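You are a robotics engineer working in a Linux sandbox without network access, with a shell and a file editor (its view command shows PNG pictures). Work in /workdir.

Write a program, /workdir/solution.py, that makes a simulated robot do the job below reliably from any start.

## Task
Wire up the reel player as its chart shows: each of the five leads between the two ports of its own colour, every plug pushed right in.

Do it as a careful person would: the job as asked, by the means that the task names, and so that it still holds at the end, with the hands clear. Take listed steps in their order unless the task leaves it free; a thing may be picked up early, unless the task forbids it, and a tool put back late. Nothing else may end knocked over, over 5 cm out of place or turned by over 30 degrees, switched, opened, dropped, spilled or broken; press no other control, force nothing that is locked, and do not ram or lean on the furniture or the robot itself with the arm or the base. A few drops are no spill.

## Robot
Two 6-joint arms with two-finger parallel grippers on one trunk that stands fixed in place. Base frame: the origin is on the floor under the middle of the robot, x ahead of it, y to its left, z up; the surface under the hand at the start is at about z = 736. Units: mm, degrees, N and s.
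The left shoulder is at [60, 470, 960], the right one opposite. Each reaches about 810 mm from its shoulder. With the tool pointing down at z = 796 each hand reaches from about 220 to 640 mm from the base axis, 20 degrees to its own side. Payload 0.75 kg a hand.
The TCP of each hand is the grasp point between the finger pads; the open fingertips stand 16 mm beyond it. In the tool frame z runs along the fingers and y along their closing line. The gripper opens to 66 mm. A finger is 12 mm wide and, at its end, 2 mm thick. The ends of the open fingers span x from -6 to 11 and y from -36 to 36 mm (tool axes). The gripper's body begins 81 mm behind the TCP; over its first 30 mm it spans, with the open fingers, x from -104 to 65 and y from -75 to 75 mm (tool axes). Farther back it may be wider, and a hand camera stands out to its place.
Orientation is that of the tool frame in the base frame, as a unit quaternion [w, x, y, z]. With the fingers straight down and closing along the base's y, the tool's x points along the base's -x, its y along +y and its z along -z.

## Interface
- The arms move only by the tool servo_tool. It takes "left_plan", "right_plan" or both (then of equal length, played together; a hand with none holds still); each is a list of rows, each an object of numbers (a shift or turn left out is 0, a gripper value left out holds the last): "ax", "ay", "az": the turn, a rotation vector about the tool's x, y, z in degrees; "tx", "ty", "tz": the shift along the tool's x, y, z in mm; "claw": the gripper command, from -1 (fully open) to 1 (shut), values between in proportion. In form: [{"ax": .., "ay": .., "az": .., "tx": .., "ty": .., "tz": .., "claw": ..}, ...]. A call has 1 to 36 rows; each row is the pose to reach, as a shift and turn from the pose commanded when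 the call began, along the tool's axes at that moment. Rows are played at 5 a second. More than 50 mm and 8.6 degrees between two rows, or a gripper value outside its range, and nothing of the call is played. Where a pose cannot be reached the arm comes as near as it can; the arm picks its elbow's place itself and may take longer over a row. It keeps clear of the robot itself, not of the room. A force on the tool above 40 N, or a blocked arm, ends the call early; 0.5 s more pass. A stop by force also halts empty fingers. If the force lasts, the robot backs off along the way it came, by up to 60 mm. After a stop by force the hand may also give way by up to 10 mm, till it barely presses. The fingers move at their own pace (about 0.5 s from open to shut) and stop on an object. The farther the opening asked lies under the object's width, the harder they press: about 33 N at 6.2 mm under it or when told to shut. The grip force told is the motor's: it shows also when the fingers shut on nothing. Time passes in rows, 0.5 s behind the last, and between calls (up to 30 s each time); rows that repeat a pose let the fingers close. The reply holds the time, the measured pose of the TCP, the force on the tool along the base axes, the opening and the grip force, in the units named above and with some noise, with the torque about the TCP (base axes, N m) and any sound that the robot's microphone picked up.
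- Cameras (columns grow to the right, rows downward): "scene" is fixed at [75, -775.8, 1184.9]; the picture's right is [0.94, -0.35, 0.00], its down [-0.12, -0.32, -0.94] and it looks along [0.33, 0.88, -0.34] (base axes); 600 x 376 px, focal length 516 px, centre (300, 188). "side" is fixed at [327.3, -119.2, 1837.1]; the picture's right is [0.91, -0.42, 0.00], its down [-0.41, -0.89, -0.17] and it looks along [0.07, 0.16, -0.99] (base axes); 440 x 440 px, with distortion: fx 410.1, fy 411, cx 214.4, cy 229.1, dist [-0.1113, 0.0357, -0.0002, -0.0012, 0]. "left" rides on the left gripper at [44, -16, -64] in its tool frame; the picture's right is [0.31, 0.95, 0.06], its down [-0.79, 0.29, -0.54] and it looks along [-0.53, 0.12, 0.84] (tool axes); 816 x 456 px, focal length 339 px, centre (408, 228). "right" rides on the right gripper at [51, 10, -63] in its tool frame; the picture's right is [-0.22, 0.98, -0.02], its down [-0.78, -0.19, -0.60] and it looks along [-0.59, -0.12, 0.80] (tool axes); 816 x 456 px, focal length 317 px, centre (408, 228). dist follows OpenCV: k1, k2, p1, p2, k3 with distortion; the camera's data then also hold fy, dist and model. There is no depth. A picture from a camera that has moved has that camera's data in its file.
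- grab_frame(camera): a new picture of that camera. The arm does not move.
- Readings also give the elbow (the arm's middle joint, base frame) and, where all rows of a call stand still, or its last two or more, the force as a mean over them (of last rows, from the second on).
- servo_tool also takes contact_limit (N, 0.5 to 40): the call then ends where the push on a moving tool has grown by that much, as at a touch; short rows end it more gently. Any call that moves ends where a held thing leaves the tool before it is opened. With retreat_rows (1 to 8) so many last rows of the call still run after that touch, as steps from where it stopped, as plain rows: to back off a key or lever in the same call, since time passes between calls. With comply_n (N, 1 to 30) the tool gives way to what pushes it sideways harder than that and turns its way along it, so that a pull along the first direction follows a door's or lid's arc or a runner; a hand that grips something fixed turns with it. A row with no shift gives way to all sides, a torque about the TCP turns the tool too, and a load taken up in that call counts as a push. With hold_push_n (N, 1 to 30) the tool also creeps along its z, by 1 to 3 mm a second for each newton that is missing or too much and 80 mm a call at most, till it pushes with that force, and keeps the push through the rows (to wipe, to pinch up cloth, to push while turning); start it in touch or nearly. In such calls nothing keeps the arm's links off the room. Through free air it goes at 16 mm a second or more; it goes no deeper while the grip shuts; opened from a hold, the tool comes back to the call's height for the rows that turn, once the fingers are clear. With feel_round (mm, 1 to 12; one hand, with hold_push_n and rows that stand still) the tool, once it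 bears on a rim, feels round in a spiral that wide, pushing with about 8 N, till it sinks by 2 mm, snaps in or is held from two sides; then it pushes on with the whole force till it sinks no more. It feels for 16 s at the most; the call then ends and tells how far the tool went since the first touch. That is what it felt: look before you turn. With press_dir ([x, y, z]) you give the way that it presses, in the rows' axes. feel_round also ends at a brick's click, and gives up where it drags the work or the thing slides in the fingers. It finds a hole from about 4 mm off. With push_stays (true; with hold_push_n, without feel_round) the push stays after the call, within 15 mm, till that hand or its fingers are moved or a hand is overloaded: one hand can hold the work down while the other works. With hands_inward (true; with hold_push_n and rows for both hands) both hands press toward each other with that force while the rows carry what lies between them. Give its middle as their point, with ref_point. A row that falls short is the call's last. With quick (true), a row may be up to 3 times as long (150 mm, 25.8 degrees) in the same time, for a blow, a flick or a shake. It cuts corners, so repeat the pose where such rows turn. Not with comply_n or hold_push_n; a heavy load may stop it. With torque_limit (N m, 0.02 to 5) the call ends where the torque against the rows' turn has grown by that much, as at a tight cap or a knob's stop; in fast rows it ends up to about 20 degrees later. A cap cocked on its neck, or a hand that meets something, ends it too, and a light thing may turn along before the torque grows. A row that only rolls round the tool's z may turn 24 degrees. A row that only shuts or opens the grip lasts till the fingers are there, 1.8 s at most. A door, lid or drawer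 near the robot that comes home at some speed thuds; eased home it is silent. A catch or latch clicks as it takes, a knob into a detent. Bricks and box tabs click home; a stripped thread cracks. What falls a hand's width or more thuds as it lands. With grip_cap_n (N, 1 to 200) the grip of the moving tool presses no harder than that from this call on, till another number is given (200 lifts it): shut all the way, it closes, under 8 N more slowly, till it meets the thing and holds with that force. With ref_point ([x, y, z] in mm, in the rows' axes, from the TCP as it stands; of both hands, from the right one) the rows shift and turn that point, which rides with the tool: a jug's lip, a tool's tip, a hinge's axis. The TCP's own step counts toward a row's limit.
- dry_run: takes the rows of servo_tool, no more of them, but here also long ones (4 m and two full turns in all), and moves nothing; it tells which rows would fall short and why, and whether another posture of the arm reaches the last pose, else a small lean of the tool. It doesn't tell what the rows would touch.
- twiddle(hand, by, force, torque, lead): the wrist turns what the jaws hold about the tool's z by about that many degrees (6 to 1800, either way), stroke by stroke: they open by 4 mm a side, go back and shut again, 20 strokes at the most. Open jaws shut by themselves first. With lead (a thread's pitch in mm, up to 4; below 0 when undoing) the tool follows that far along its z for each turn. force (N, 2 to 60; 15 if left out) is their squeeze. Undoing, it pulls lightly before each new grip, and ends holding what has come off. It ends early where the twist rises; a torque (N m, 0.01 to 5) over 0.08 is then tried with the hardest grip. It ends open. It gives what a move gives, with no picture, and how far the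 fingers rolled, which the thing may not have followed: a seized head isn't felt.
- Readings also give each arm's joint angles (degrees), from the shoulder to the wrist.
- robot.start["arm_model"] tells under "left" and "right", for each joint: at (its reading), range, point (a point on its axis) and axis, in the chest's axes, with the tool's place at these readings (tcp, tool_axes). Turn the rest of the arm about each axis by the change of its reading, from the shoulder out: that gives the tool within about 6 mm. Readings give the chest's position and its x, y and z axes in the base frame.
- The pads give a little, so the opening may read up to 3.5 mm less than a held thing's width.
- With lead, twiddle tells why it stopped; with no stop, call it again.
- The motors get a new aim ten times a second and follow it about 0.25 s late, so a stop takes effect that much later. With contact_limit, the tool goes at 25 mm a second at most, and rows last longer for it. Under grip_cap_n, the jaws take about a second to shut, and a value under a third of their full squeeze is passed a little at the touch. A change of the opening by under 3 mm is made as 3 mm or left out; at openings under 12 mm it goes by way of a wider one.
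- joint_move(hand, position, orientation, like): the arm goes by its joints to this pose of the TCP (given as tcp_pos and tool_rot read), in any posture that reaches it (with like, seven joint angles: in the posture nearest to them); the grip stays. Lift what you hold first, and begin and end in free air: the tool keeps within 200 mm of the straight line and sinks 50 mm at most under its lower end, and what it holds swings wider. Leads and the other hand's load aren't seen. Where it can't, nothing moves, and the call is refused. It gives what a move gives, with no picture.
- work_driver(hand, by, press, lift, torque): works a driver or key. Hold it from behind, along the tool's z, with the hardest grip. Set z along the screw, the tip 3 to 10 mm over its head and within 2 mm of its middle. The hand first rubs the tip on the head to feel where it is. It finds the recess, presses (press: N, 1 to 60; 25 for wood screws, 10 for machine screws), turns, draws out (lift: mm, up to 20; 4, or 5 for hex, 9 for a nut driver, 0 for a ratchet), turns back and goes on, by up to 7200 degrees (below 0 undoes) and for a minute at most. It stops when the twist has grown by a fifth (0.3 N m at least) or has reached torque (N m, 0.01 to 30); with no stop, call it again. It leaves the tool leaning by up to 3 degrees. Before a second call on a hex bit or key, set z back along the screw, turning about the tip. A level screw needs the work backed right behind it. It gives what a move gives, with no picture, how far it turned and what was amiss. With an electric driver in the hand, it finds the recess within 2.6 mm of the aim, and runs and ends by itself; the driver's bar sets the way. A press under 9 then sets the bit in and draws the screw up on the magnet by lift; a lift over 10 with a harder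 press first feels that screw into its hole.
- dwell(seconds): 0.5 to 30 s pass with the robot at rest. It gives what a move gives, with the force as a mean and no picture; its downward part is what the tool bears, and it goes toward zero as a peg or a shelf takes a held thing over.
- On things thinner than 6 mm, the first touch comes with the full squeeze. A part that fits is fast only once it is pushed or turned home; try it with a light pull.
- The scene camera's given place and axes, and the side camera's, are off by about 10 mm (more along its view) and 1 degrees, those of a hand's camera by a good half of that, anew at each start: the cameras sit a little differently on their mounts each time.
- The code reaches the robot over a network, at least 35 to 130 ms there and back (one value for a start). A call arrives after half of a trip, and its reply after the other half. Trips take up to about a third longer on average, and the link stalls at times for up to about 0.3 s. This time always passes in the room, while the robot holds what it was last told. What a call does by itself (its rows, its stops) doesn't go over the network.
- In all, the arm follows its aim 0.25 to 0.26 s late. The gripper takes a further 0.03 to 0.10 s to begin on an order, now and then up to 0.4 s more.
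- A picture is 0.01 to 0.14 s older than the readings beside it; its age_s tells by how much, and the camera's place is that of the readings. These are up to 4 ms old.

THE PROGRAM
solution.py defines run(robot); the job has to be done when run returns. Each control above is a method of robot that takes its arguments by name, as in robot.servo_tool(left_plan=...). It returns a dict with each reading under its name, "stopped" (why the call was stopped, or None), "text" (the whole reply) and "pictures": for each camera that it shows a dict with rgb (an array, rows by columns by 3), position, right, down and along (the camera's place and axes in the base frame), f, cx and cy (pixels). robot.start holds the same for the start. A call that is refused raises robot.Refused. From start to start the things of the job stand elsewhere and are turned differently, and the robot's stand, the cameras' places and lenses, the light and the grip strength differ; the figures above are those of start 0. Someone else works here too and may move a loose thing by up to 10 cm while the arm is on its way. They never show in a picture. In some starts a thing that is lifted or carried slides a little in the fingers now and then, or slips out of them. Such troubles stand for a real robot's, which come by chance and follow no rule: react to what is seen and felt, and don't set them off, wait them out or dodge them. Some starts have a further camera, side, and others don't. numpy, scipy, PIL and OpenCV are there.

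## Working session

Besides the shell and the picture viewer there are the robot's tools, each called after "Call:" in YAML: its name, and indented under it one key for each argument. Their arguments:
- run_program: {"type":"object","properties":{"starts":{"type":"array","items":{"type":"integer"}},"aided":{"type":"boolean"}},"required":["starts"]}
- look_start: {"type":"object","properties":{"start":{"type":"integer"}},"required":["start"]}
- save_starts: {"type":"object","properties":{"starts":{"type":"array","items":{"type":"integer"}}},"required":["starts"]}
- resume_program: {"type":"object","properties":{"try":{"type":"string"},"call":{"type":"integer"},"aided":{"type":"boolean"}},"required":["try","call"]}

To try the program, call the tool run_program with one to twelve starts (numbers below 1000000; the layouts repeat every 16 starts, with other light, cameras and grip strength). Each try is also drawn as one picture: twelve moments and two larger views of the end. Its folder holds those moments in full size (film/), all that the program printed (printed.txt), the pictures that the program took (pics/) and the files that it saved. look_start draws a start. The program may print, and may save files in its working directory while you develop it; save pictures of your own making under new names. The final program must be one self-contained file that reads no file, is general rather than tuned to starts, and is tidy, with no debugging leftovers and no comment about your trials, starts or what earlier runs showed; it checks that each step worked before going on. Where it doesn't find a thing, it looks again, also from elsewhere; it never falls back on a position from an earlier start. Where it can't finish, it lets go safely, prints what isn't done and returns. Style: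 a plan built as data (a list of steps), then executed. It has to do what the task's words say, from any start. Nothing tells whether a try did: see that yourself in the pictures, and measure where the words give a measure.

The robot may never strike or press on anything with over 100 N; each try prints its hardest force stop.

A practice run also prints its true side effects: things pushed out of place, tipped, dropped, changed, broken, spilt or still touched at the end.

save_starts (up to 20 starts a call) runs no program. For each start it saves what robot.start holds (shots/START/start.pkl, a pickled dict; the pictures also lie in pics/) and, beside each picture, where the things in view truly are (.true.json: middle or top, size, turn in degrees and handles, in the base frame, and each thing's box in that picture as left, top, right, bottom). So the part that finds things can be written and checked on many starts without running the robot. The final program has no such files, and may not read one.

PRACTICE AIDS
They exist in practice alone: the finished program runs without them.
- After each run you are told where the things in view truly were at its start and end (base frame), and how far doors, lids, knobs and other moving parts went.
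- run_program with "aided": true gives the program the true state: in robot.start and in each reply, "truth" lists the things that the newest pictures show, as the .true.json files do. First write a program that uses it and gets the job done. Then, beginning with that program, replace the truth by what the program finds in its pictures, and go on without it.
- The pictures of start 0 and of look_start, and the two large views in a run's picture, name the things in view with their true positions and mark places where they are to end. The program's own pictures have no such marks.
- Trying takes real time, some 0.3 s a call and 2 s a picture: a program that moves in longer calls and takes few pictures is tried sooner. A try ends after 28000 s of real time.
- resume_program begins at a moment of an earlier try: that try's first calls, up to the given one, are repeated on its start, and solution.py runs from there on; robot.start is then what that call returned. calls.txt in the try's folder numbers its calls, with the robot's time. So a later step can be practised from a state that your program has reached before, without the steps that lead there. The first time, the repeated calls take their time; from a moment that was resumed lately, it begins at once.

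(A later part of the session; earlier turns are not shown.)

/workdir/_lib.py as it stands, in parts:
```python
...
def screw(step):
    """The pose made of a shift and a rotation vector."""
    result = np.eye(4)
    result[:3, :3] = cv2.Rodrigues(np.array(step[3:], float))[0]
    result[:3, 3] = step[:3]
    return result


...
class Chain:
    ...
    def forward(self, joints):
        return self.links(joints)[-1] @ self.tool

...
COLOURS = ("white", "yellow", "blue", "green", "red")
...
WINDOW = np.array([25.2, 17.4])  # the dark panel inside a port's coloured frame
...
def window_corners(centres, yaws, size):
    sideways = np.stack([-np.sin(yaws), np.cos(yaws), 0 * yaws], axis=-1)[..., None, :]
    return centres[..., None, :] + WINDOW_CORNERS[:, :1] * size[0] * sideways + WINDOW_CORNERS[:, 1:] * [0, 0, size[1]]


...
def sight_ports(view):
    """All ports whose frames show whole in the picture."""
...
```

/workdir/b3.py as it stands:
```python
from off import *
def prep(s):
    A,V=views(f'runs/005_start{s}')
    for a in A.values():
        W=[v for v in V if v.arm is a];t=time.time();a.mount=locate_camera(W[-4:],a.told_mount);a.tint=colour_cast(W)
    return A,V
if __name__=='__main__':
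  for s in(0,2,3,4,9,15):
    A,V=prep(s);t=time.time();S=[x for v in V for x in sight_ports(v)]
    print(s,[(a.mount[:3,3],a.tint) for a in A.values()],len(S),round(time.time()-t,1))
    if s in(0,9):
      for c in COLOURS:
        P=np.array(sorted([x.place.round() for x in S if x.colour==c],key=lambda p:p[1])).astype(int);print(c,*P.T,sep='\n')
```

```bash
cd /workdir; cat > b4.py <<'EOF'
from b3 import *
for s in(0,2,3,4,9,15):
    A,V=prep(s);S=[x for v in V for x in sight_ports(v)];arms=list(A.values());P=[];O=[]
    for c in COLOURS:
        G=[x for x in S if x.colour==c];pl=np.array([x.place for x in G]);D=np.linalg.norm(pl[:,None]-pl,axis=2);den=np.exp(-(D/30)**2).sum(1);i=den.argmax();j=(den*(D[i]>100)).argmax()
        for k in sorted((i,j),key=lambda k:-pl[k,1]):
            O+=[(len(P),x) for x,d in zip(G,D[k]) if d<55];P.append(np.median(pl[D[k]<55],0))
    P=np.array(P);pi=np.array([o[0] for o in O]);q=np.array([o[1].view.joints for o in O]);ai=np.array([arms.index(o[1].view.arm) for o in O]);f=np.array([o[1].view.focal for o in O]);px=np.array([o[1].corners-o[1].view.centre for o in O])
    def err(x):
        C=np.zeros((len(O),4,4))
        for k,a in enumerate(arms): C[ai==k]=a.chain.forward(q[ai==k]+np.radians(x[k*6:k*6+6]))@screw(x[12+k*6:18+k*6]*[1,1,1,.01745,.01745,.01745])@a.mount
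        W=window_corners(x[24:54].reshape(10,3),np.radians(x[54:64]),x[64:66])[pi];c=(W-C[:,None,:3,3])@C[:,:3,:3]
        return f[:,None,None]*c[...,:2]/c[...,2:]-px
    for fl in(1e-3,10):
        def res(x):
            e=err(x);m=e.mean(1,keepdims=True);z=x[26:54:3]
            return np.r_[m.ravel()/.3,(e-m).ravel()/.5,x[:12]/3,x[12:24]/fl/[.3,.3,.3,.1,.1,.1],(z-z.mean())/.3]
        x=np.r_[np.zeros(24),P.ravel(),np.zeros(10),WINDOW]
        for sc in(30,1.5): r=least_squares(res,x,loss='cauchy',f_scale=sc,x_scale='jac');x=r.x
        sd=np.sqrt(np.diag(np.linalg.inv(r.jac.T@r.jac)));e=np.linalg.norm(err(x).mean(1),axis=1)
        print(s,'err',np.percentile(e,[50,90]),'off',x[:12],'sd z %.2f'%sd[26])
        if fl>1: print('   flange',x[12:24]);continue
        Q=x[24:54].reshape(10,3);o=np.argsort(-Q[:,1]);Q=Q[o];u=np.linalg.svd(Q-Q.mean(0))[2][0];u*=np.sign(u[1]);n=np.array([u[1],-u[0],0]);t=(Q-Q[4])@u;k=(t[2]-t[6])/176
        tz=np.mean([x['foot_top_z'][0] for x in V[5].truth if 'plug' in x['name'] and 'green' not in x['name']])
        print('   yaw %.1f'%np.degrees(np.arctan2(n[1],n[0])),x[54:64][o]-np.degrees(np.arctan2(n[1],n[0])),'\n   depth',(Q-Q.mean(0))@n,'z',Q[:,2]-Q[:,2].mean(),'\n   k %.3f'%k,t/k,x[64:66]/k,Q[4],'h',(Q[:,2].mean()-tz)/k)
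        pickle.dump((x,k,tz),open(f'runs/005_start{s}/cal.pkl','wb'))
EOF
time python3 b4.py
```

```text
Traceback (most recent call last):
  File "/workdir/b4.py", line 19, in <module>
    for sc in(30,1.5): r=least_squares(res,x,loss='cauchy',f_scale=sc,x_scale='jac');x=r.x
                         ~~~~~~~~~~~~~^^^^^^^^^^^^^^^^^^^^^^^^^^^^^^^^^^^^^^^^^^^^^^
  File "/workdir/b4.py", line 17, in res
    return np.r_[m.ravel()/.3,(e-m).ravel()/.5,x[:12]/3,x[12:24]/fl/[.3,.3,.3,.1,.1,.1],(z-z.mean())/.3]
                                                        ~~~~~~~~~~~^~~~~~~~~~~~~~~~~~~~
ValueError: operands could not be broadcast together with shapes (12,) (6,) 

real	0m1.770s
user	0m1.886s
sys	0m0.135s
```

```bash
cd /workdir; sed -i 's|/\[.3,.3,.3,.1,.1,.1\]|/([.3,.3,.3,.1,.1,.1]*2)|' b4.py; export OPENBLAS_NUM_THREADS=1; time python3 b4.py
```

```text
0 err [0.34 0.82] off [-0.89  0.22  0.19  2.12  1.4   0.01  1.27  0.58  0.38 -3.46 -0.98  1.53] sd z 0.32
   yaw 9.7 [-0.47 -0.43 -0.59 -0.78 -0.29 -0.5  -0.48 -0.84 -0.09  0.81] 
   depth [-0.53  0.01  0.08  0.31  0.15  0.13 -0.06  0.56  0.09 -0.75] z [ 2.84  1.91  1.04  0.48  0.24 -0.08 -0.24 -1.38 -2.11 -2.71] 
   k 0.981 [ 325.59  200.58   87.85   43.98    0.    -44.02  -88.15 -173.98 -263.98 -358.16] [24.86 16.94] [512.78  77.23 769.67] h 34.07504269010817
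0 err [0.14 0.35] off [-0.75  0.2   0.12  2.08  1.48 -0.02  1.37  0.59  0.23 -3.46 -0.71  1.45] sd z 0.39
   flange [ 1.08 -0.01  0.35  0.09 -0.21  0.    2.17 -0.94 -0.15  0.07 -0.26  0.15]
2 err [0.32 0.62] off [-0.91 -0.47 -0.22  2.35  1.45  1.47 -0.67 -0.31 -0.31  1.98  0.96  0.41] sd z 0.45
   yaw -7.9 [-0.27 -0.05 -0.05 -0.28 -0.11  0.01 -0.07 -0.12 -0.11  0.45] 
   depth [-0.07  0.28 -0.18  0.04  0.11  0.1  -0.08 -0.3  -0.36  0.46] z [ 0.82  0.11  0.04 -0.1  -0.23 -0.3  -0.23 -0.11  0.04 -0.04] 
   k 1.069 [ 299.27  184.21   87.87   44.13    0.    -44.03  -88.13 -158.99 -241.18 -327.26] [25.27 17.34] [505.02 -78.26 792.46] h 42.72535897517874
2 err [0.16 0.47] off [-1.01 -0.31 -0.46  2.22  1.48  1.13 -0.8  -0.26 -0.43  1.95  1.02  0.31] sd z 0.51
   flange [ 0.37  0.55  0.55  0.37  0.02 -0.12  0.73 -0.03  0.33 -0.08 -0.11  0.03]
3 err [0.31 0.9 ] off [-0.96  0.69 -0.31  2.21  0.37 -0.84 -1.93  0.21  0.44  4.99 -0.38 -3.73] sd z 0.36
   yaw -4.2 [-0.3   0.1   0.1  -0.13 -0.3   0.01 -0.23 -0.06 -0.14  1.14] 
   depth [-2.12  0.39  0.75  0.66  0.63  0.68  0.72  0.08 -0.13 -1.66] z [ 0.68 -0.03 -0.03 -0.05 -0.06 -0.14 -0.21  0.07 -0.   -0.23] 
   k 0.958 [ 333.51  205.43   87.81   43.98    0.    -43.94  -88.19 -177.36 -269.73 -365.6 ] [24.97 17.17] [517.49 -47.53 773.12] h 33.57780665640316
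3 err [0.2  0.41] off [-0.93  0.71 -0.43  2.18  0.5  -0.8  -1.84  0.25  0.36  4.94 -0.2  -3.44] sd z 0.51
   flange [ 0.93  0.35 -0.1   0.14 -0.12  0.09  1.07 -0.51 -0.02 -0.11 -0.43 -0.25]
4 err [0.29 0.54] off [ 1.01 -0.18 -0.03 -2.52 -0.94  1.02 -0.17 -0.43  0.65  0.6  -1.43 -2.5 ] sd z 0.33
   yaw 12.8 [-0.33 -0.31  0.1   0.08  0.07  0.12  0.22 -0.4  -0.12  1.  ] 
   depth [-0.01 -0.12 -0.32  0.06  0.2   0.08  0.26  0.2  -0.13 -0.23] z [ 0.81  0.59  0.53  0.26  0.03 -0.07 -0.26 -0.45 -0.57 -0.86] 
   k 1.009 [ 316.14  194.74   87.82   43.95    0.    -43.91  -88.18 -168.91 -256.07 -347.44] [25.16 17.3 ] [541.34 127.88 788.26] h 40.971315320649694
4 err [0.17 0.3 ] off [ 1.08 -0.09 -0.2  -2.55 -0.84  0.84 -0.22 -0.35  0.47  0.59 -1.28 -2.33] sd z 0.38
   flange [ 1.14  0.09  0.34  0.13 -0.15 -0.09  1.19 -0.67 -0.56 -0.1   0.09 -0.21]
9 err [0.27 0.75] off [-0.21  0.1   0.31 -0.46  0.26 -2.58 -1.06  0.06  0.24  3.54 -0.71 -3.2 ] sd z 0.29
   yaw 3.1 [-0.38 -0.15  0.25  0.3  -0.09  0.18  0.06 -0.16 -0.26  0.35] 
   depth [ 0.18 -0.26 -0.04 -0.01 -0.14  0.07  0.13  0.23 -0.08 -0.09] z [-0.17 -0.26 -0.09 -0.1   0.03 -0.04 -0.06 -0.07  0.24  0.53] 
   k 1.057 [ 302.8   186.46   87.98   43.97    0.    -43.99  -88.02 -161.08 -244.14 -331.4 ] [24.93 17.09] [510.44  33.25 778.82] h 36.70254857904258
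9 err [0.15 0.28] off [-0.18  0.05  0.31 -0.49  0.36 -2.37 -1.02  0.1   0.05  3.5  -0.56 -3.02] sd z 0.38
   flange [ 1.08 -0.18 -0.26 -0.03 -0.26  0.21  1.1  -0.34 -0.35 -0.11  0.   -0.24]
15 err [0.19 0.52] off [-0.4  -0.12  0.06  0.29 -0.28  3.43 -0.31  0.18 -0.31  1.26 -0.97 -3.86] sd z 0.35
   yaw 2.9 [-1.25 -0.25  0.51  0.41 -0.09 -0.06 -0.09 -0.06 -0.09  0.76] 
   depth [-1.49  0.14  0.53  0.55  0.47  0.41  0.58  0.06  0.2  -1.46] z [ 0.23 -0.15 -0.06 -0.04 -0.    0.03 -0.09  0.03 -0.11  0.16] 
   k 0.957 [ 334.35  206.02   87.91   43.89    0.    -44.    -88.09 -177.9  -270.1  -365.82] [24.73 16.71] [536.51  27.78 772.38] h 39.17565925078466
15 err [0.11 0.26] off [-0.41 -0.11  0.05  0.29 -0.22  3.23 -0.31  0.22 -0.41  1.24 -0.93 -3.64] sd z 0.49
   flange [ 1.1  -0.15  0.07 -0.03 -0.09 -0.24  0.87  0.27  0.29 -0.04  0.1  -0.25]
real	0m11.970s
user	0m11.983s
sys	0m0.316s
```

```bash
cd /workdir && ls -la && wc -l src/* dev/* *.py && cat build.py
```

```text
total 148
drwxr-xr-x  9 agent agent  4096 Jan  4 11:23 .
drwxr-xr-x 22 root  root   4096 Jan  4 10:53 ..
-rw-r--r--  1 agent agent 19070 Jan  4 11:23 _lib.py
-rw-r--r--  1 agent agent  1715 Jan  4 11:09 a1.py
-rw-r--r--  1 agent agent   437 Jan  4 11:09 a2.py
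-rw-r--r--  1 agent agent   269 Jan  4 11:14 a3.py
-rw-r--r--  1 agent agent  2694 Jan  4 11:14 a4.py
-rw-r--r--  1 agent agent  3288 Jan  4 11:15 a5.py
-rw-r--r--  1 agent agent  1495 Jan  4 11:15 a6.py
-rw-r--r--  1 agent agent   646 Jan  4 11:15 a7.py
-rw-r--r--  1 agent agent   506 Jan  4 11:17 a8.py
-rw-r--r--  1 agent agent  1080 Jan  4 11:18 a9.py
-rw-r--r--  1 agent agent   413 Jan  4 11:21 b1.py
-rw-r--r--  1 agent agent  2454 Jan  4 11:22 b2.py
-rw-r--r--  1 agent agent   602 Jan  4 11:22 b3.py
-rw-r--r--  1 agent agent  2287 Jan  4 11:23 b4.py
-rw-r--r--  1 agent agent  2220 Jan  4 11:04 base.py
-rw-r--r--  1 agent agent   317 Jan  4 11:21 build.py
drwxr-xr-x  2 agent agent  4096 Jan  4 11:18 dev
-rw-r--r--  1 agent agent  1472 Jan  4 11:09 kin.py
-rw-r--r--  1 agent agent  1003 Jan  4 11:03 mont.py
-rw-r--r--  1 agent agent  1297 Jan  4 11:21 off.py
drwxr-xr-x  2 agent agent  4096 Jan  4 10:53 pics
drwxr-xr-x 14 agent agent  4096 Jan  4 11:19 runs
-rw-r--r--  1 agent agent  3795 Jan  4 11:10 sfm.py
drwxr-xr-x 18 agent agent  4096 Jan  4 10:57 shots
-rw-r--r--  1 agent agent 10085 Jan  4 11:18 solution.py
drwxr-xr-x  2 agent agent  4096 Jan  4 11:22 src
drwxr-xr-x  3 agent agent  4096 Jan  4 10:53 start0
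drwxr-xr-x  2 agent agent  4096 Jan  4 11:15 v
  122 src/10_geometry.py
   78 src/20_pictures.py
   50 src/25_fingers.py
  106 src/30_ports.py
   77 src/50_arm.py
   16 dev/e1.py
   17 dev/rec.py
  441 _lib.py
   30 a1.py
    9 a2.py
    4 a3.py
   37 a4.py
   49 a5.py
   23 a6.py
   11 a7.py
   11 a8.py
   18 a9.py
    9 b1.py
   40 b2.py
   13 b3.py
   26 b4.py
   41 base.py
    4 build.py
   34 kin.py
   15 mont.py
   26 off.py
   58 sfm.py
  236 solution.py
 1601 total
import glob,sys
def source(): return '\n\n'.join(open(f).read().rstrip('\n')+'\n' for f in sorted(glob.glob('/workdir/src/*.py')))
if __name__=='__main__':
    open('/workdir/solution.py','w').write(source()+''.join('\n\n'+open(f'/workdir/dev/{x}.py').read() for x in (['rec']+sys.argv[1:] if sys.argv[1:] else [])))
```

```bash
cd /workdir && cat src/10_geometry.py src/20_pictures.py src/25_fingers.py
```

```text
import itertools
from dataclasses import dataclass, field

import cv2
import numpy as np
from scipy import ndimage
from scipy.optimize import least_squares
from scipy.spatial.transform import Rotation

# ---------------------------------------------------------------- geometry
# Poses are 4 x 4 matrices in millimetres; joint angles are in radians.


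def pose(place=(0, 0, 0), yaw=0.0, pitch=0.0, roll=0.0):
    """A pose from a place and angles in degrees; a positive pitch raises its x axis."""
    result = np.eye(4)
    result[:3, :3] = Rotation.from_euler("ZYX", [yaw, -pitch, roll], degrees=True).as_matrix()
    result[:3, 3] = place
    return result


def angles(frame):
    """Yaw, pitch and roll of a pose, as pose() takes them."""
    return Rotation.from_matrix(frame[:3, :3]).as_euler("ZYX", degrees=True) * [1, -1, 1]


FINGERS_DOWN = np.diag([-1.0, 1.0, -1.0, 1.0])


def tool_pose(place, yaw=0.0, pitch=0.0, roll=0.0):
    """The tool with its fingers down; a positive pitch points them ahead."""
    return pose(place, yaw, pitch, roll) @ FINGERS_DOWN


def screw(step):
    """The pose made of a shift and a rotation vector."""
    result = np.eye(4)
    result[:3, :3] = cv2.Rodrigues(np.array(step[3:], float))[0]
    result[:3, 3] = step[:3]
    return result


def unscrew(frame):
    return np.r_[frame[:3, 3], Rotation.from_matrix(frame[:3, :3]).as_rotvec()]


def between(first, second):
    """The second pose, seen from the first."""
    return np.linalg.solve(first, second)


def carry(frame, points):
    return np.asarray(points) @ frame[:3, :3].T + frame[:3, 3]


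def within(frame, points):
    return (np.asarray(points) - frame[:3, 3]) @ frame[:3, :3]


def raised(frame, height):
    return pose((0, 0, height)) @ frame


def unit(vectors):
    return vectors / (np.linalg.norm(vectors, axis=-1, keepdims=True) + 1e-12)


def pose_from_axes(place, axes):
    left, _, right = np.linalg.svd(np.transpose(axes))
    result = pose(place)
    result[:3, :3] = left @ right
    return result


def straight_line(start, end, spacing=12.0):
    """Poses on the straight way from start to end, without the start."""
    step = unscrew(between(start, end))
    count = 1 + int(max(np.linalg.norm(step[:3]), 300 * np.linalg.norm(step[3:])) / spacing)
    return [start @ screw(step * k / count) for k in range(1, count + 1)]


class Chain:
    """The kinematics of one arm."""

    def __init__(self, model, chest):
        self.moving = [k for k, (low, high) in enumerate(model["range"]) if high > low]
        self.zero = np.radians(model["at"])[self.moving]
        self.limits = np.radians(model["range"])[self.moving]
        self.points = np.array(model["point"])[self.moving] + chest
        self.axes = unit(np.array(model["axis"])[self.moving])
        self.tool = pose_from_axes(np.add(model["tcp"], chest), model["tool_axes"])
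        self.hinges = np.zeros((6, 4, 4))
        self.hinges[:, :3, :3] = np.cross(np.eye(3), self.axes[:, None])
        self.hinges[:, :3, 3] = np.cross(self.points, self.axes)

    def links(self, joints):
        turn = (joints - self.zero)[..., None, None]
        steps = np.eye(4) + np.sin(turn) * self.hinges + (1 - np.cos(turn)) * (self.hinges @ self.hinges)
        return list(itertools.accumulate(np.moveaxis(steps, -3, 0), np.matmul))

    def forward(self, joints):
        return self.links(joints)[-1] @ self.tool

    def jacobian(self, joints):
        links = self.links(joints)
        tcp = carry(links[-1], self.tool[:3, 3])
        axes = np.array([link[:3, :3] @ axis for link, axis in zip(links, self.axes)])
        arms = np.array([tcp - carry(link, point) for link, point in zip(links, self.points)])
        return np.hstack([np.cross(axes, arms), axes]).T

    def inverse(self, goal, joints):
        """The joints near the given ones that reach the goal, with elbow and wrist bent down, or None."""
        joints = joints.copy()
        for _ in range(60):
            tool = self.forward(joints)
            error = (unscrew(between(tool, goal)).reshape(2, 3) @ tool[:3, :3].T).ravel()
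            step = np.linalg.lstsq(self.jacobian(joints), error, rcond=None)[0]
            joints += step / max(1.0, abs(step).max() / 0.4)
            joints[[2, 4]] = np.maximum(joints[[2, 4]], 0.03)
            if abs(step).max() < 1e-4:
                return joints if np.all((joints > self.limits[:, 0]) & (joints < self.limits[:, 1])) else None
        return None
# ---------------------------------------------------------------- pictures


def told_camera(picture):
    return pose_from_axes(picture["position"], [picture["right"], picture["down"], picture["along"]])


class View:
    """A picture of a hand camera, with the arm's joints and opening at that moment."""

    def __init__(self, arm, picture):
        self.arm, self.opening = arm, arm.opening
        self.rgb = np.asarray(picture["rgb"])
        self.focal = picture["f"]
        self.centre = np.array([picture["cx"], picture["cy"]]) - 0.5
        told = told_camera(picture) @ np.linalg.inv(arm.told_mount)
        told[:3, 3] = (told[:3, 3] + arm.chain.forward(arm.joints)[:3, 3]) / 2
        exact = arm.chain.inverse(told, arm.joints)
        self.joints = arm.joints if exact is None else exact

    @property
    def tool(self):
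        return self.arm.chain.forward(self.joints + self.arm.offsets)

    @property
    def camera(self):
        return self.tool @ self.arm.mount

    def pixels(self, points):
        """Where points, given in the camera's own frame, lie in the picture."""
        return self.centre + self.focal * points[..., :2] / np.maximum(points[..., 2:], 1.0)

    def rays(self, pixels):
        return unit(np.insert((pixels - self.centre) / self.focal, 2, 1.0, axis=-1))

    def shows(self, pixels, margin=3):
        return np.all((pixels > margin) & (pixels < np.array(self.rgb.shape[1::-1]) - 1 - margin), axis=-1)


def blurred(image, width):
    return cv2.GaussianBlur(image.astype(np.float32), (0, 0), width)


def sample(image, pixels):
    if image.ndim == 3:
        return np.stack([sample(image[..., k], pixels) for k in range(image.shape[2])], axis=-1)
    return ndimage.map_coordinates(image, [pixels[..., 1], pixels[..., 0]], np.float32, order=1, mode="nearest")


def outline(corners, spacing=3.0):
    """Points along the convex hull of pixels: their shares of each corner, and their outward normals."""
    hull = cv2.convexHull(corners.astype(np.float32), returnPoints=False).ravel()
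    sides = corners[np.roll(hull, -1)] - corners[hull]
    ends = np.r_[0, np.cumsum(np.linalg.norm(sides, axis=1) + 1e-9)]
    count = int(np.clip(ends[-1] / spacing, 8, 400))
    marks = (np.arange(count) + 0.5) * ends[-1] / count
    side = np.searchsorted(ends, marks) - 1
    part = ((marks - ends[side]) / np.diff(ends)[side])[:, None]
    pick = np.eye(len(corners))
    return (1 - part) * pick[hull[side]] + part * pick[np.roll(hull, -1)[side]], unit(sides[side, ::-1] * [1, -1])


def find_edges(image, pixels, normals, reach):
    """How far along each normal the clearest near edge lies, and its strength.

    In a one-channel image only a rise counts, in a colour image any change.
    """
    marks = np.arange(-reach - 1, reach + 1.1, 0.5)
    profile = sample(image, pixels[:, None] + marks[:, None] * normals[:, None])
    rise = profile[:, 2:] - profile[:, :-2]
    if rise.ndim == 3:
        rise = np.linalg.norm(rise, axis=2)
    before, middle, after = rise[:, :-2], rise[:, 1:-1], rise[:, 2:]
    marks = marks[2:-2]
    peaks = np.where((middle >= before) & (middle > after), np.maximum(middle, 0), 0)
    best = np.arange(len(pixels)), np.argmax(peaks * np.exp(-(marks / reach) ** 2), axis=1)
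    bend = np.minimum(before - 2 * middle + after, -1e-6)[best]
    return marks[best[1]] + np.clip(0.25 * (before - after)[best] / bend, -0.25, 0.25), peaks[best]
# ---------------------------------------------------------------- the fingers in the picture

FINGER_MIDDLE, FINGER_END, FINGER_HALF_WIDTH = 2.5, 16.0, 5.0
FINGER = np.array([(FINGER_MIDDLE + sign * x, y, z) for sign in (1, -1) for x, y, z in (
    (FINGER_HALF_WIDTH, 0, FINGER_END), (FINGER_HALF_WIDTH, 1.6, FINGER_END), (21.7, 4.55, -30), (13.6, 22.7, -30))])


def fingers(opening):
    """The corners of both fingers' ends in the tool frame."""
    return [(FINGER + [0, opening / 2, 0]) * [1, side, 1] for side in (1, -1)]


def finger_outlines(view, mount):
    points, normals = [], []
    for finger in fingers(view.opening):
        shares, outward = outline(view.pixels(within(mount, finger)))
        along = shares @ FINGER
        near_tip = (along[:, 1] < 9) & (along[:, 2] > -15)
        points.append(shares[near_tip] @ finger)
        normals.append(outward[near_tip])
    return np.vstack(points), np.vstack(normals)


def locate_camera(views, told_mount):
    """The camera's pose on the tool, from the dark fingers at several openings; None if they don't fit."""
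    greys = [blurred(view.rgb.mean(axis=2), 0.7) for view in views]
    shifts = np.array(list(itertools.product(np.arange(-15, 16, 1.5), np.arange(-15, 16, 1.5), np.arange(-27, 28, 3))))
    contrast = 0
    for view, grey in zip(views, greys):
        points, normals = finger_outlines(view, told_mount)
        pixels = view.pixels(within(told_mount, points[::3]) - shifts[:, None])
        soft = blurred(np.clip(grey, 40, 110), 2.0)
        contrast += (sample(soft, pixels + 4 * normals[::3]) - sample(soft, pixels - 4 * normals[::3])).mean(axis=1)
    change = np.r_[shifts[contrast.argmax()], 0, 0, 0]
    for reach in (8, 4, 2, 2):
        mount, seen = told_mount @ screw(change), []
        for view, grey in zip(views, greys):
            points, normals = finger_outlines(view, mount)
            pixels = view.pixels(within(mount, points))
            shift, strength = find_edges(grey, pixels, normals, reach)
            seen.append(np.c_[points, normals, pixels + shift[:, None] * normals][strength > 10])
        points, normals, edges = np.split(np.vstack(seen), [3, 5], axis=1)

        def misfit(change):
            pixels = views[0].pixels(within(told_mount @ screw(change), points))
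            return np.r_[((pixels - edges) * normals).sum(axis=1), change / [10, 10, 15, 0.01, 0.01, 0.01]]

        fit = least_squares(misfit, change, loss="cauchy", f_scale=reach / 4, x_scale="jac")
        change = fit.x
    return told_mount @ screw(change) if np.sum(abs(fit.fun) < 0.5) > 50 * len(views) else None
```

```bash
cd /workdir && cat src/30_ports.py src/50_arm.py dev/rec.py dev/e1.py
```

```text
# ---------------------------------------------------------------- ports

COLOURS = ("white", "yellow", "blue", "green", "red")
HUES = {"red": 0, "yellow": 48, "green": 135, "blue": 215}
WINDOW = np.array([25.2, 17.4])  # the dark panel inside a port's coloured frame
WINDOW_CORNERS = np.array([(-1, 1), (1, 1), (1, -1), (-1, -1)]) / 2
PORT_PITCH, PORT_HEIGHT = 44.0, 36.0


def hue_and_saturation(rgb):
    hsv = cv2.cvtColor(np.reshape(rgb, (-1, 1, 3)).astype(np.float32), cv2.COLOR_RGB2HSV).reshape(np.shape(rgb))
    return hsv[..., 0], hsv[..., 1]


def hue_distance(hue, colour):
    return abs((hue - HUES[colour] + 180) % 360 - 180)


def name_colour(rgb):
    hue, saturation = hue_and_saturation(rgb)
    return "white" if saturation < 0.33 else min(HUES, key=lambda colour: hue_distance(hue, colour))


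def colour_cast(views):
    """A camera's tint, taken from the grey table that fills the part of its pictures before the fingers."""
    tint = np.median(np.vstack([view.rgb[:140:4, ::4].reshape(-1, 3) for view in views]), axis=0)
    return (tint / tint.mean()).astype(np.float32)


def window_corners(centres, yaws, size):
    sideways = np.stack([-np.sin(yaws), np.cos(yaws), 0 * yaws], axis=-1)[..., None, :]
    return centres[..., None, :] + WINDOW_CORNERS[:, :1] * size[0] * sideways + WINDOW_CORNERS[:, 1:] * [0, 0, size[1]]


def dark_quadrangles(bright):
    for level in np.geomspace(16, 150, 14):
        contours, tree = cv2.findContours((bright > level).astype(np.uint8), cv2.RETR_CCOMP, cv2.CHAIN_APPROX_SIMPLE)
        for contour, links in zip(contours, tree[0] if contours else ()):
            if links[3] >= 0 and (area := cv2.contourArea(contour)) > 120:
                corners = cv2.approxPolyDP(cv2.convexHull(contour), 0.16 * np.sqrt(area), True)
                if len(corners) == 4 and 0.88 < area / cv2.contourArea(corners) < 1.25:
                    yield corners[:, 0].astype(float)


def sharpen_quadrangle(bright, corners, reaches=(2.5, 1.5)):
    """The corners moved onto the straight edges round a dark panel, or None where there are no such edges."""
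    for reach in reaches:
        lines = []
        for first, second in zip(corners, np.roll(corners, -1, axis=0)):
            parts = np.linspace(0.15, 0.85, 15)
            normal = unit((second - first)[::-1] * [1, -1])
            normal *= np.sign(normal @ (first - corners.mean(axis=0)))
            shift, strength = find_edges(bright, first + np.outer(parts, second - first), np.tile(normal, (15, 1)), reach)
            line = np.polyfit(parts, shift, 1)
            if strength.min() < 2 or np.std(np.polyval(line, parts) - shift) > 0.45:
                return None
            lines.append(np.cross([*(first + line[1] * normal), 1], [*(second + line.sum() * normal), 1]))
        crossings = np.cross(np.roll(lines, 1, axis=0), lines)
        corners = crossings[:, :2] / crossings[:, 2:]
    return corners


@dataclass
class Sighting:
    """A port in one picture."""
    view: View
    corners: np.ndarray
    colour: str
    place: np.ndarray


def place_window(view, corners):
    """Orders the corners and finds where an upright window that looks like this would stand."""
    camera = view.camera
    rays = view.rays(corners) @ camera[:3, :3].T
    if np.linalg.det(rays[:3]) > 0:
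        corners, rays = corners[::-1], rays[::-1]
    for turn in range(4):
        across = np.cross(np.eye(3), np.roll(rays, turn, axis=0)[:, None])
        system = np.concatenate([across, across[:, :, :2] * WINDOW_CORNERS[:, :1, None]], axis=2).reshape(12, 5)
        target = -(across[:, :, 2] * WINDOW_CORNERS[:, 1:] * WINDOW[1]).ravel()
        solution = np.linalg.lstsq(system, target, rcond=None)[0]
        width = np.linalg.norm(solution[3:]) / WINDOW[0]
        ahead = solution[:3] @ rays[0] > 40 and solution[4] > abs(solution[3])
        if ahead and 0.7 < width < 1.4 and np.linalg.norm(system @ solution - target) < 4:
            return np.roll(corners, turn, axis=0), camera[:3, 3] + solution[:3] / np.sqrt(width)
    return None, None


def sight_ports(view):
    """All ports whose frames show whole in the picture."""
    bright = blurred(view.rgb.max(axis=2), 0.7)
    sightings = []
    for corners in dark_quadrangles(bright):
        if any(np.linalg.norm(corners.mean(axis=0) - known.corners.mean(axis=0)) < 8 for known in sightings):
            continue
        corners = sharpen_quadrangle(bright, corners)
        if corners is None or not view.shows(corners).all():
            continue
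        corners, place = place_window(view, corners)
        if corners is None or abs(place[2] - 775) > 60:
            continue
        spokes = (corners + np.roll(corners, 1, axis=0)) / 2 - corners.mean(axis=0)
        frame = sample(view.rgb, corners.mean(axis=0) + 1.11 * spokes).mean(axis=0)
        sightings.append(Sighting(view, corners, name_colour(frame / view.arm.tint), place))
    return sightings
# ---------------------------------------------------------------- arms

FULL_OPENING = 66.0
SAG = np.radians([0, -0.35, 0, 0, 0, 0])  # by how much a joint's aim has to lead it against its load
STICK = np.radians([0.17, 0.7, 0.4, 0.25, 0.3, 0.25])  # and against its friction


class Setback(Exception):
    """A step did not work out."""


class Arm:
    """One arm. Poses given to it and told by it are true ones: the readings, corrected by its calibration."""

    def __init__(self, robot, name):
        self.robot, self.name = robot, name
        self.side = 1 if name == "left" else -1
        self.chain = Chain(robot.start["arm_model"][name], np.array(robot.start["chest position"]))
        self.aim = self.chain.tool.copy()
        self.trim = np.zeros(6)
        self.heading = np.zeros(6)
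        self.offsets = np.zeros(6)
        self.read(robot.start)
        self.told_mount = between(self.chain.tool, told_camera(robot.start["pictures"][name]))
        self.mount = self.told_mount.copy()
        self.goal = self.joints.copy()

    def read(self, reply):
        w, x, y, z = reply[self.name + "_tool_rot"]
        told = pose_from_axes(reply[self.name + "_tcp_pos"], Rotation.from_quat([x, y, z, w]).as_matrix().T)
        rounded = np.radians(reply[self.name + "_joint angles"])[self.chain.moving]
        exact = self.chain.inverse(told, rounded)
        self.joints = rounded if exact is None else exact
        self.opening = reply[self.name + "_width"]
        self.squeeze = reply[self.name + "_gripper_force"]
        self.force = np.array(reply[self.name + "_ft_force"])
        self.reply = reply

    @property
    def tool(self):
        return self.chain.forward(self.joints + self.offsets)

    def play(self, aims, opening=None, **options):
        for first in range(0, len(aims), 36):
            rows = []
            for aim in aims[first:first + 36]:
                step = unscrew(between(self.aim, aim))
                row = dict(zip(("tx", "ty", "tz", "ax", "ay", "az"), np.r_[step[:3], np.degrees(step[3:])].tolist()))
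                if opening is not None:
                    row["claw"] = float(1 - 2 * opening / FULL_OPENING)
                rows.append(row)
            reply = self.robot.servo_tool(**{self.name + "_plan": rows}, **options)
            self.aim = aim
            self.read(reply)
            if reply["stopped"] or "out of reach" in reply["text"]:
                self.aim = self.chain.forward(self.joints)
                raise Setback(reply["stopped"] or "out of reach")

    def follow(self, path, opening=None, pace=40.0, rest=0, **options):
        aims = [self.aim]
        for joints in path:
            self.heading = np.clip(self.heading + (joints - self.goal) / np.radians(0.05), -1, 1)
            self.goal = joints
            aim = self.chain.forward(joints + SAG + STICK * self.heading + self.trim)
            aims += straight_line(aims[-1], aim, pace)
        self.play(aims[1:] + aims[-1:] * rest, opening, **options)

    def swing(self, goal, opening=None, rest=1):
        end = self.chain.inverse(goal, self.goal + self.offsets) - self.offsets
        count = 1 + int(abs(end - self.goal).max() / np.radians(5))
        self.follow(np.linspace(self.goal, end, count + 1)[1:], opening, rest=rest)

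    def move(self, goal, opening=None, pace=20.0, rest=0, **options):
        path = [self.goal + self.offsets]
        for frame in straight_line(self.chain.forward(path[0]), goal, pace):
            path.append(self.chain.inverse(frame, path[-1]))
        self.follow(np.array(path[1:]) - self.offsets, opening, rest=rest, **options)
import pickle, time
np.set_printoptions(precision=2,suppress=True,linewidth=200)
class Rec:
    def __init__(s,robot):
        global REC
        REC=s;s._r=robot;s.start=robot.start;s.Refused=robot.Refused;s.f=open('log.pkl','wb');s.t=open('dbg.txt','w');s.n=0;s.time=0;s.put('start',{},robot.start)
    def put(s,name,kw,o):
        s.time=o.get('time_s',s.time)
        o=dict(o);o['pictures']={c:{k:v for k,v in p.items() if k!='rgb'} for c,p in o.get('pictures',{}).items()}
        pickle.dump((name,kw,o),s.f);s.f.flush()
    def note(s,**kw): pickle.dump(('note',kw,{}),s.f);s.f.flush()
    def __getattr__(s,name):
        def call(**kw):
            o=getattr(s._r,name)(**kw);s.n+=1;s.put(name,kw,o);return o
        return call
def dbg(*a):
    print(f'[{REC.n} {REC.time:.0f}s]',*a,file=REC.t,flush=True)
def run(robot):
    robot=Rec(robot)
    arms=[Arm(robot,h) for h in('left','right')]
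    def P(a,x,y,z,yaw,pitch,roll): return tool_pose((x,a.side*y,z),a.side*yaw,pitch,a.side*roll)
    for a in arms: a.swing(P(a,330,330,1000,0,0,0));robot.grab_frame(camera=a.name)
    for a in arms:
        for p in [(350,260,930,10,15,0),(380,250,890,-30,25,-15),(370,170,900,25,35,15),(400,110,880,20,40,-20),(370,130,960,-5,5,0),(400,60,880,-30,35,15),(400,0,880,-10,45,0),(420,120,850,0,45,0),(420,270,860,10,25,10)]:
            a.swing(P(a,*p),rest=2);robot.grab_frame(camera=a.name)
            dbg(np.degrees(a.joints-a.goal),a.tool[:3,3]-P(a,*p)[:3,3])
        a.swing(P(a,340,150,830,0,0,0),rest=2);robot.grab_frame(camera=a.name)
        for w in (44,22,12): a.play([a.aim]*4,w);robot.grab_frame(camera=a.name)
        a.swing(P(a,400,60,880,0,35,0),66)
        for k in range(14):
            g=P(a,420+2*k,60,880,0,35,0);a.move(g)
            dbg('line',np.degrees(a.joints-a.goal),a.tool[:3,3]-g[:3,3],a.force)
        a.swing(P(a,330,330,1000,0,0,0))
```

```bash
cd /workdir && cat off.py b3.py b4.py mont.py kin.py
```

```text
"""offline access: everything of src/ plus logs of tries"""
import build,sys,pickle,json,glob,time
open('/workdir/_lib.py','w').write(build.source())
import _lib
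from _lib import *
from kin import load
from mont import mont
np.set_printoptions(precision=2,suppress=True,linewidth=200)
_lib.dbg=print
class Stub:
    def __init__(s,st): s.start=st
def views(d):
    L=load(d);r=Stub(L[0][2]);A={h:Arm(r,h) for h in('left','right')};V=[];n=0
    for name,kw,o in L:
        n+=name not in('note','start')
        if 'left_tcp_pos' in o:
            for a in A.values(): a.read(o)
        if name=='grab_frame' and kw['camera'] in A:
            p=dict(o['pictures'][kw['camera']]);p['rgb']=cv2.imread(o['file'])[...,::-1].copy();V.append(View(A[kw['camera']],p));V[-1].truth=o.get('truth');V[-1].n=n
    return A,V
def bgr(v,g=.75): return np.ascontiguousarray((255*(v.rgb[...,::-1]/255)**g).astype('u1'))
def crop(v,px,size=120,z=3,c=None,col=(0,255,0)):
    c=np.round((px.min(0)+px.max(0))/2 if c is None else c)-size//2
    im=cv2.warpAffine(bgr(v),np.array([[z,0,-c[0]*z],[0,z,-c[1]*z]],float),(int(size*z),int(size*z)),flags=cv2.INTER_CUBIC)
    for p in px: cv2.circle(im,tuple(np.round((p-c)*z*16).astype(int).tolist()),8,col,-1,cv2.LINE_AA,4)
    return np.ascontiguousarray(im[::-1,::-1])
from off import *
def prep(s):
    A,V=views(f'runs/005_start{s}')
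    for a in A.values():
        W=[v for v in V if v.arm is a];t=time.time();a.mount=locate_camera(W[-4:],a.told_mount);a.tint=colour_cast(W)
    return A,V
if __name__=='__main__':
  for s in(0,2,3,4,9,15):
    A,V=prep(s);t=time.time();S=[x for v in V for x in sight_ports(v)]
    print(s,[(a.mount[:3,3],a.tint) for a in A.values()],len(S),round(time.time()-t,1))
    if s in(0,9):
      for c in COLOURS:
        P=np.array(sorted([x.place.round() for x in S if x.colour==c],key=lambda p:p[1])).astype(int);print(c,*P.T,sep='\n')
from b3 import *
for s in(0,2,3,4,9,15):
    A,V=prep(s);S=[x for v in V for x in sight_ports(v)];arms=list(A.values());P=[];O=[]
    for c in COLOURS:
        G=[x for x in S if x.colour==c];pl=np.array([x.place for x in G]);D=np.linalg.norm(pl[:,None]-pl,axis=2);den=np.exp(-(D/30)**2).sum(1);i=den.argmax();j=(den*(D[i]>100)).argmax()
        for k in sorted((i,j),key=lambda k:-pl[k,1]):
            O+=[(len(P),x) for x,d in zip(G,D[k]) if d<55];P.append(np.median(pl[D[k]<55],0))
    P=np.array(P);pi=np.array([o[0] for o in O]);q=np.array([o[1].view.joints for o in O]);ai=np.array([arms.index(o[1].view.arm) for o in O]);f=np.array([o[1].view.focal for o in O]);px=np.array([o[1].corners-o[1].view.centre for o in O])
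    def err(x):
        C=np.zeros((len(O),4,4))
        for k,a in enumerate(arms): C[ai==k]=a.chain.forward(q[ai==k]+np.radians(x[k*6:k*6+6]))@screw(x[12+k*6:18+k*6]*[1,1,1,.01745,.01745,.01745])@a.mount
        W=window_corners(x[24:54].reshape(10,3),np.radians(x[54:64]),x[64:66])[pi];c=(W-C[:,None,:3,3])@C[:,:3,:3]
        return f[:,None,None]*c[...,:2]/c[...,2:]-px
    for fl in(1e-3,10):
        def res(x):
            e=err(x);m=e.mean(1,keepdims=True);z=x[26:54:3]
            return np.r_[m.ravel()/.3,(e-m).ravel()/.5,x[:12]/3,x[12:24]/fl/([.3,.3,.3,.1,.1,.1]*2),(z-z.mean())/.3]
        x=np.r_[np.zeros(24),P.ravel(),np.zeros(10),WINDOW]
        for sc in(30,1.5): r=least_squares(res,x,loss='cauchy',f_scale=sc,x_scale='jac');x=r.x
        sd=np.sqrt(np.diag(np.linalg.inv(r.jac.T@r.jac)));e=np.linalg.norm(err(x).mean(1),axis=1)
        print(s,'err',np.percentile(e,[50,90]),'off',x[:12],'sd z %.2f'%sd[26])
        if fl>1: print('   flange',x[12:24]);continue
        Q=x[24:54].reshape(10,3);o=np.argsort(-Q[:,1]);Q=Q[o];u=np.linalg.svd(Q-Q.mean(0))[2][0];u*=np.sign(u[1]);n=np.array([u[1],-u[0],0]);t=(Q-Q[4])@u;k=(t[2]-t[6])/176
        tz=np.mean([x['foot_top_z'][0] for x in V[5].truth if 'plug' in x['name'] and 'green' not in x['name']])
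        print('   yaw %.1f'%np.degrees(np.arctan2(n[1],n[0])),x[54:64][o]-np.degrees(np.arctan2(n[1],n[0])),'\n   depth',(Q-Q.mean(0))@n,'z',Q[:,2]-Q[:,2].mean(),'\n   k %.3f'%k,t/k,x[64:66]/k,Q[4],'h',(Q[:,2].mean()-tz)/k)
        pickle.dump((x,k,tz),open(f'runs/005_start{s}/cal.pkl','wb'))
import sys,cv2,numpy as np,glob
def mont(ims,cols,out,scale=1,labels=None):
    ims=[cv2.imread(i) if isinstance(i,str) else i.copy() for i in ims]
    if scale!=1: ims=[cv2.resize(i,None,fx=scale,fy=scale,interpolation=cv2.INTER_AREA if scale<1 else cv2.INTER_CUBIC) for i in ims]
    H=max(i.shape[0] for i in ims);W=max(i.shape[1] for i in ims)
    ims=[cv2.copyMakeBorder(i,0,H-i.shape[0],0,W-i.shape[1],0) for i in ims]
    if labels:
        for i,l in zip(ims,labels): cv2.putText(i,str(l),(4,16),0,0.5,(0,255,255),1,cv2.LINE_AA)
    while len(ims)%cols: ims.append(np.zeros_like(ims[0]))
    cv2.imwrite(out,np.vstack([np.hstack(ims[r:r+cols]) for r in range(0,len(ims),cols)]))
if __name__=='__main__':
    cols=int(sys.argv[1]);scale=float(sys.argv[2]);fs=sys.argv[3:]
    ims=[cv2.imread(f) for f in fs]
    ims=[np.ascontiguousarray(i[::-1,::-1]) if ('left' in f or 'right' in f) else i for i,f in zip(ims,fs)]
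    mont(ims,cols,'/workdir/v/m.png',scale,[f.split('/')[-1][:-4] for f in fs])
import numpy as np,pickle,glob,os
from scipy.spatial.transform import Rotation as Rot
from base import qmat,orient,ypr
J6=[0,1,3,4,5,6]
def rv(v): return Rot.from_rotvec(v).as_matrix()
def load(d):
    f=open(d+'/log.pkl','rb');L=[]
    while 1:
        try: L.append(pickle.load(f))
        except EOFError: break
    fs=[x for x in sorted(glob.glob(d+'/pics/*.png'),key=lambda x:int(os.path.basename(x).split('_')[0])) if not os.path.basename(x).startswith('000')]
    g=[l for l in L if l[0]=='grab_frame']
    if len(g)==len(fs):
        for l,x in zip(g,fs): l[2]['file']=x
    else: print('pic count',len(g),len(fs))
    return L
class Kin:
    def __init__(s,m):
        s.at=np.radians(m['at'])[J6];s.pt=np.array(m['point'])[J6]+[0,0,960];s.ax=np.array(m['axis'])[J6];s.ax/=np.linalg.norm(s.ax,axis=1)[:,None]
        s.p=np.array(m['tcp'])+[0,0,960];u,_,v=np.linalg.svd(np.array(m['tool_axes']).T);s.R=u@v
    def fk(s,q):
        R=np.eye(3);t=np.zeros(3);P=[];A=[]
        for i in range(6):
            P.append(R@s.pt[i]+t);A.append(R@s.ax[i])
            r=rv(s.ax[i]*(q[i]-s.at[i]));t=t+R@(s.pt[i]-r@s.pt[i]);R=R@r
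        p=R@s.p+t;A=np.array(A)
        return p,R@s.R,np.vstack([np.cross(A,p-np.array(P)).T,A.T])
    def ik(s,p,R,q):
        q=q.copy()
        for i in range(20):
            p0,R0,J=s.fk(q);e=np.r_[p-p0,Rot.from_matrix(R@R0.T).as_rotvec()]
            d=np.linalg.solve(J,e);q+=d
            if abs(d).max()<1e-7:break
        return q
```

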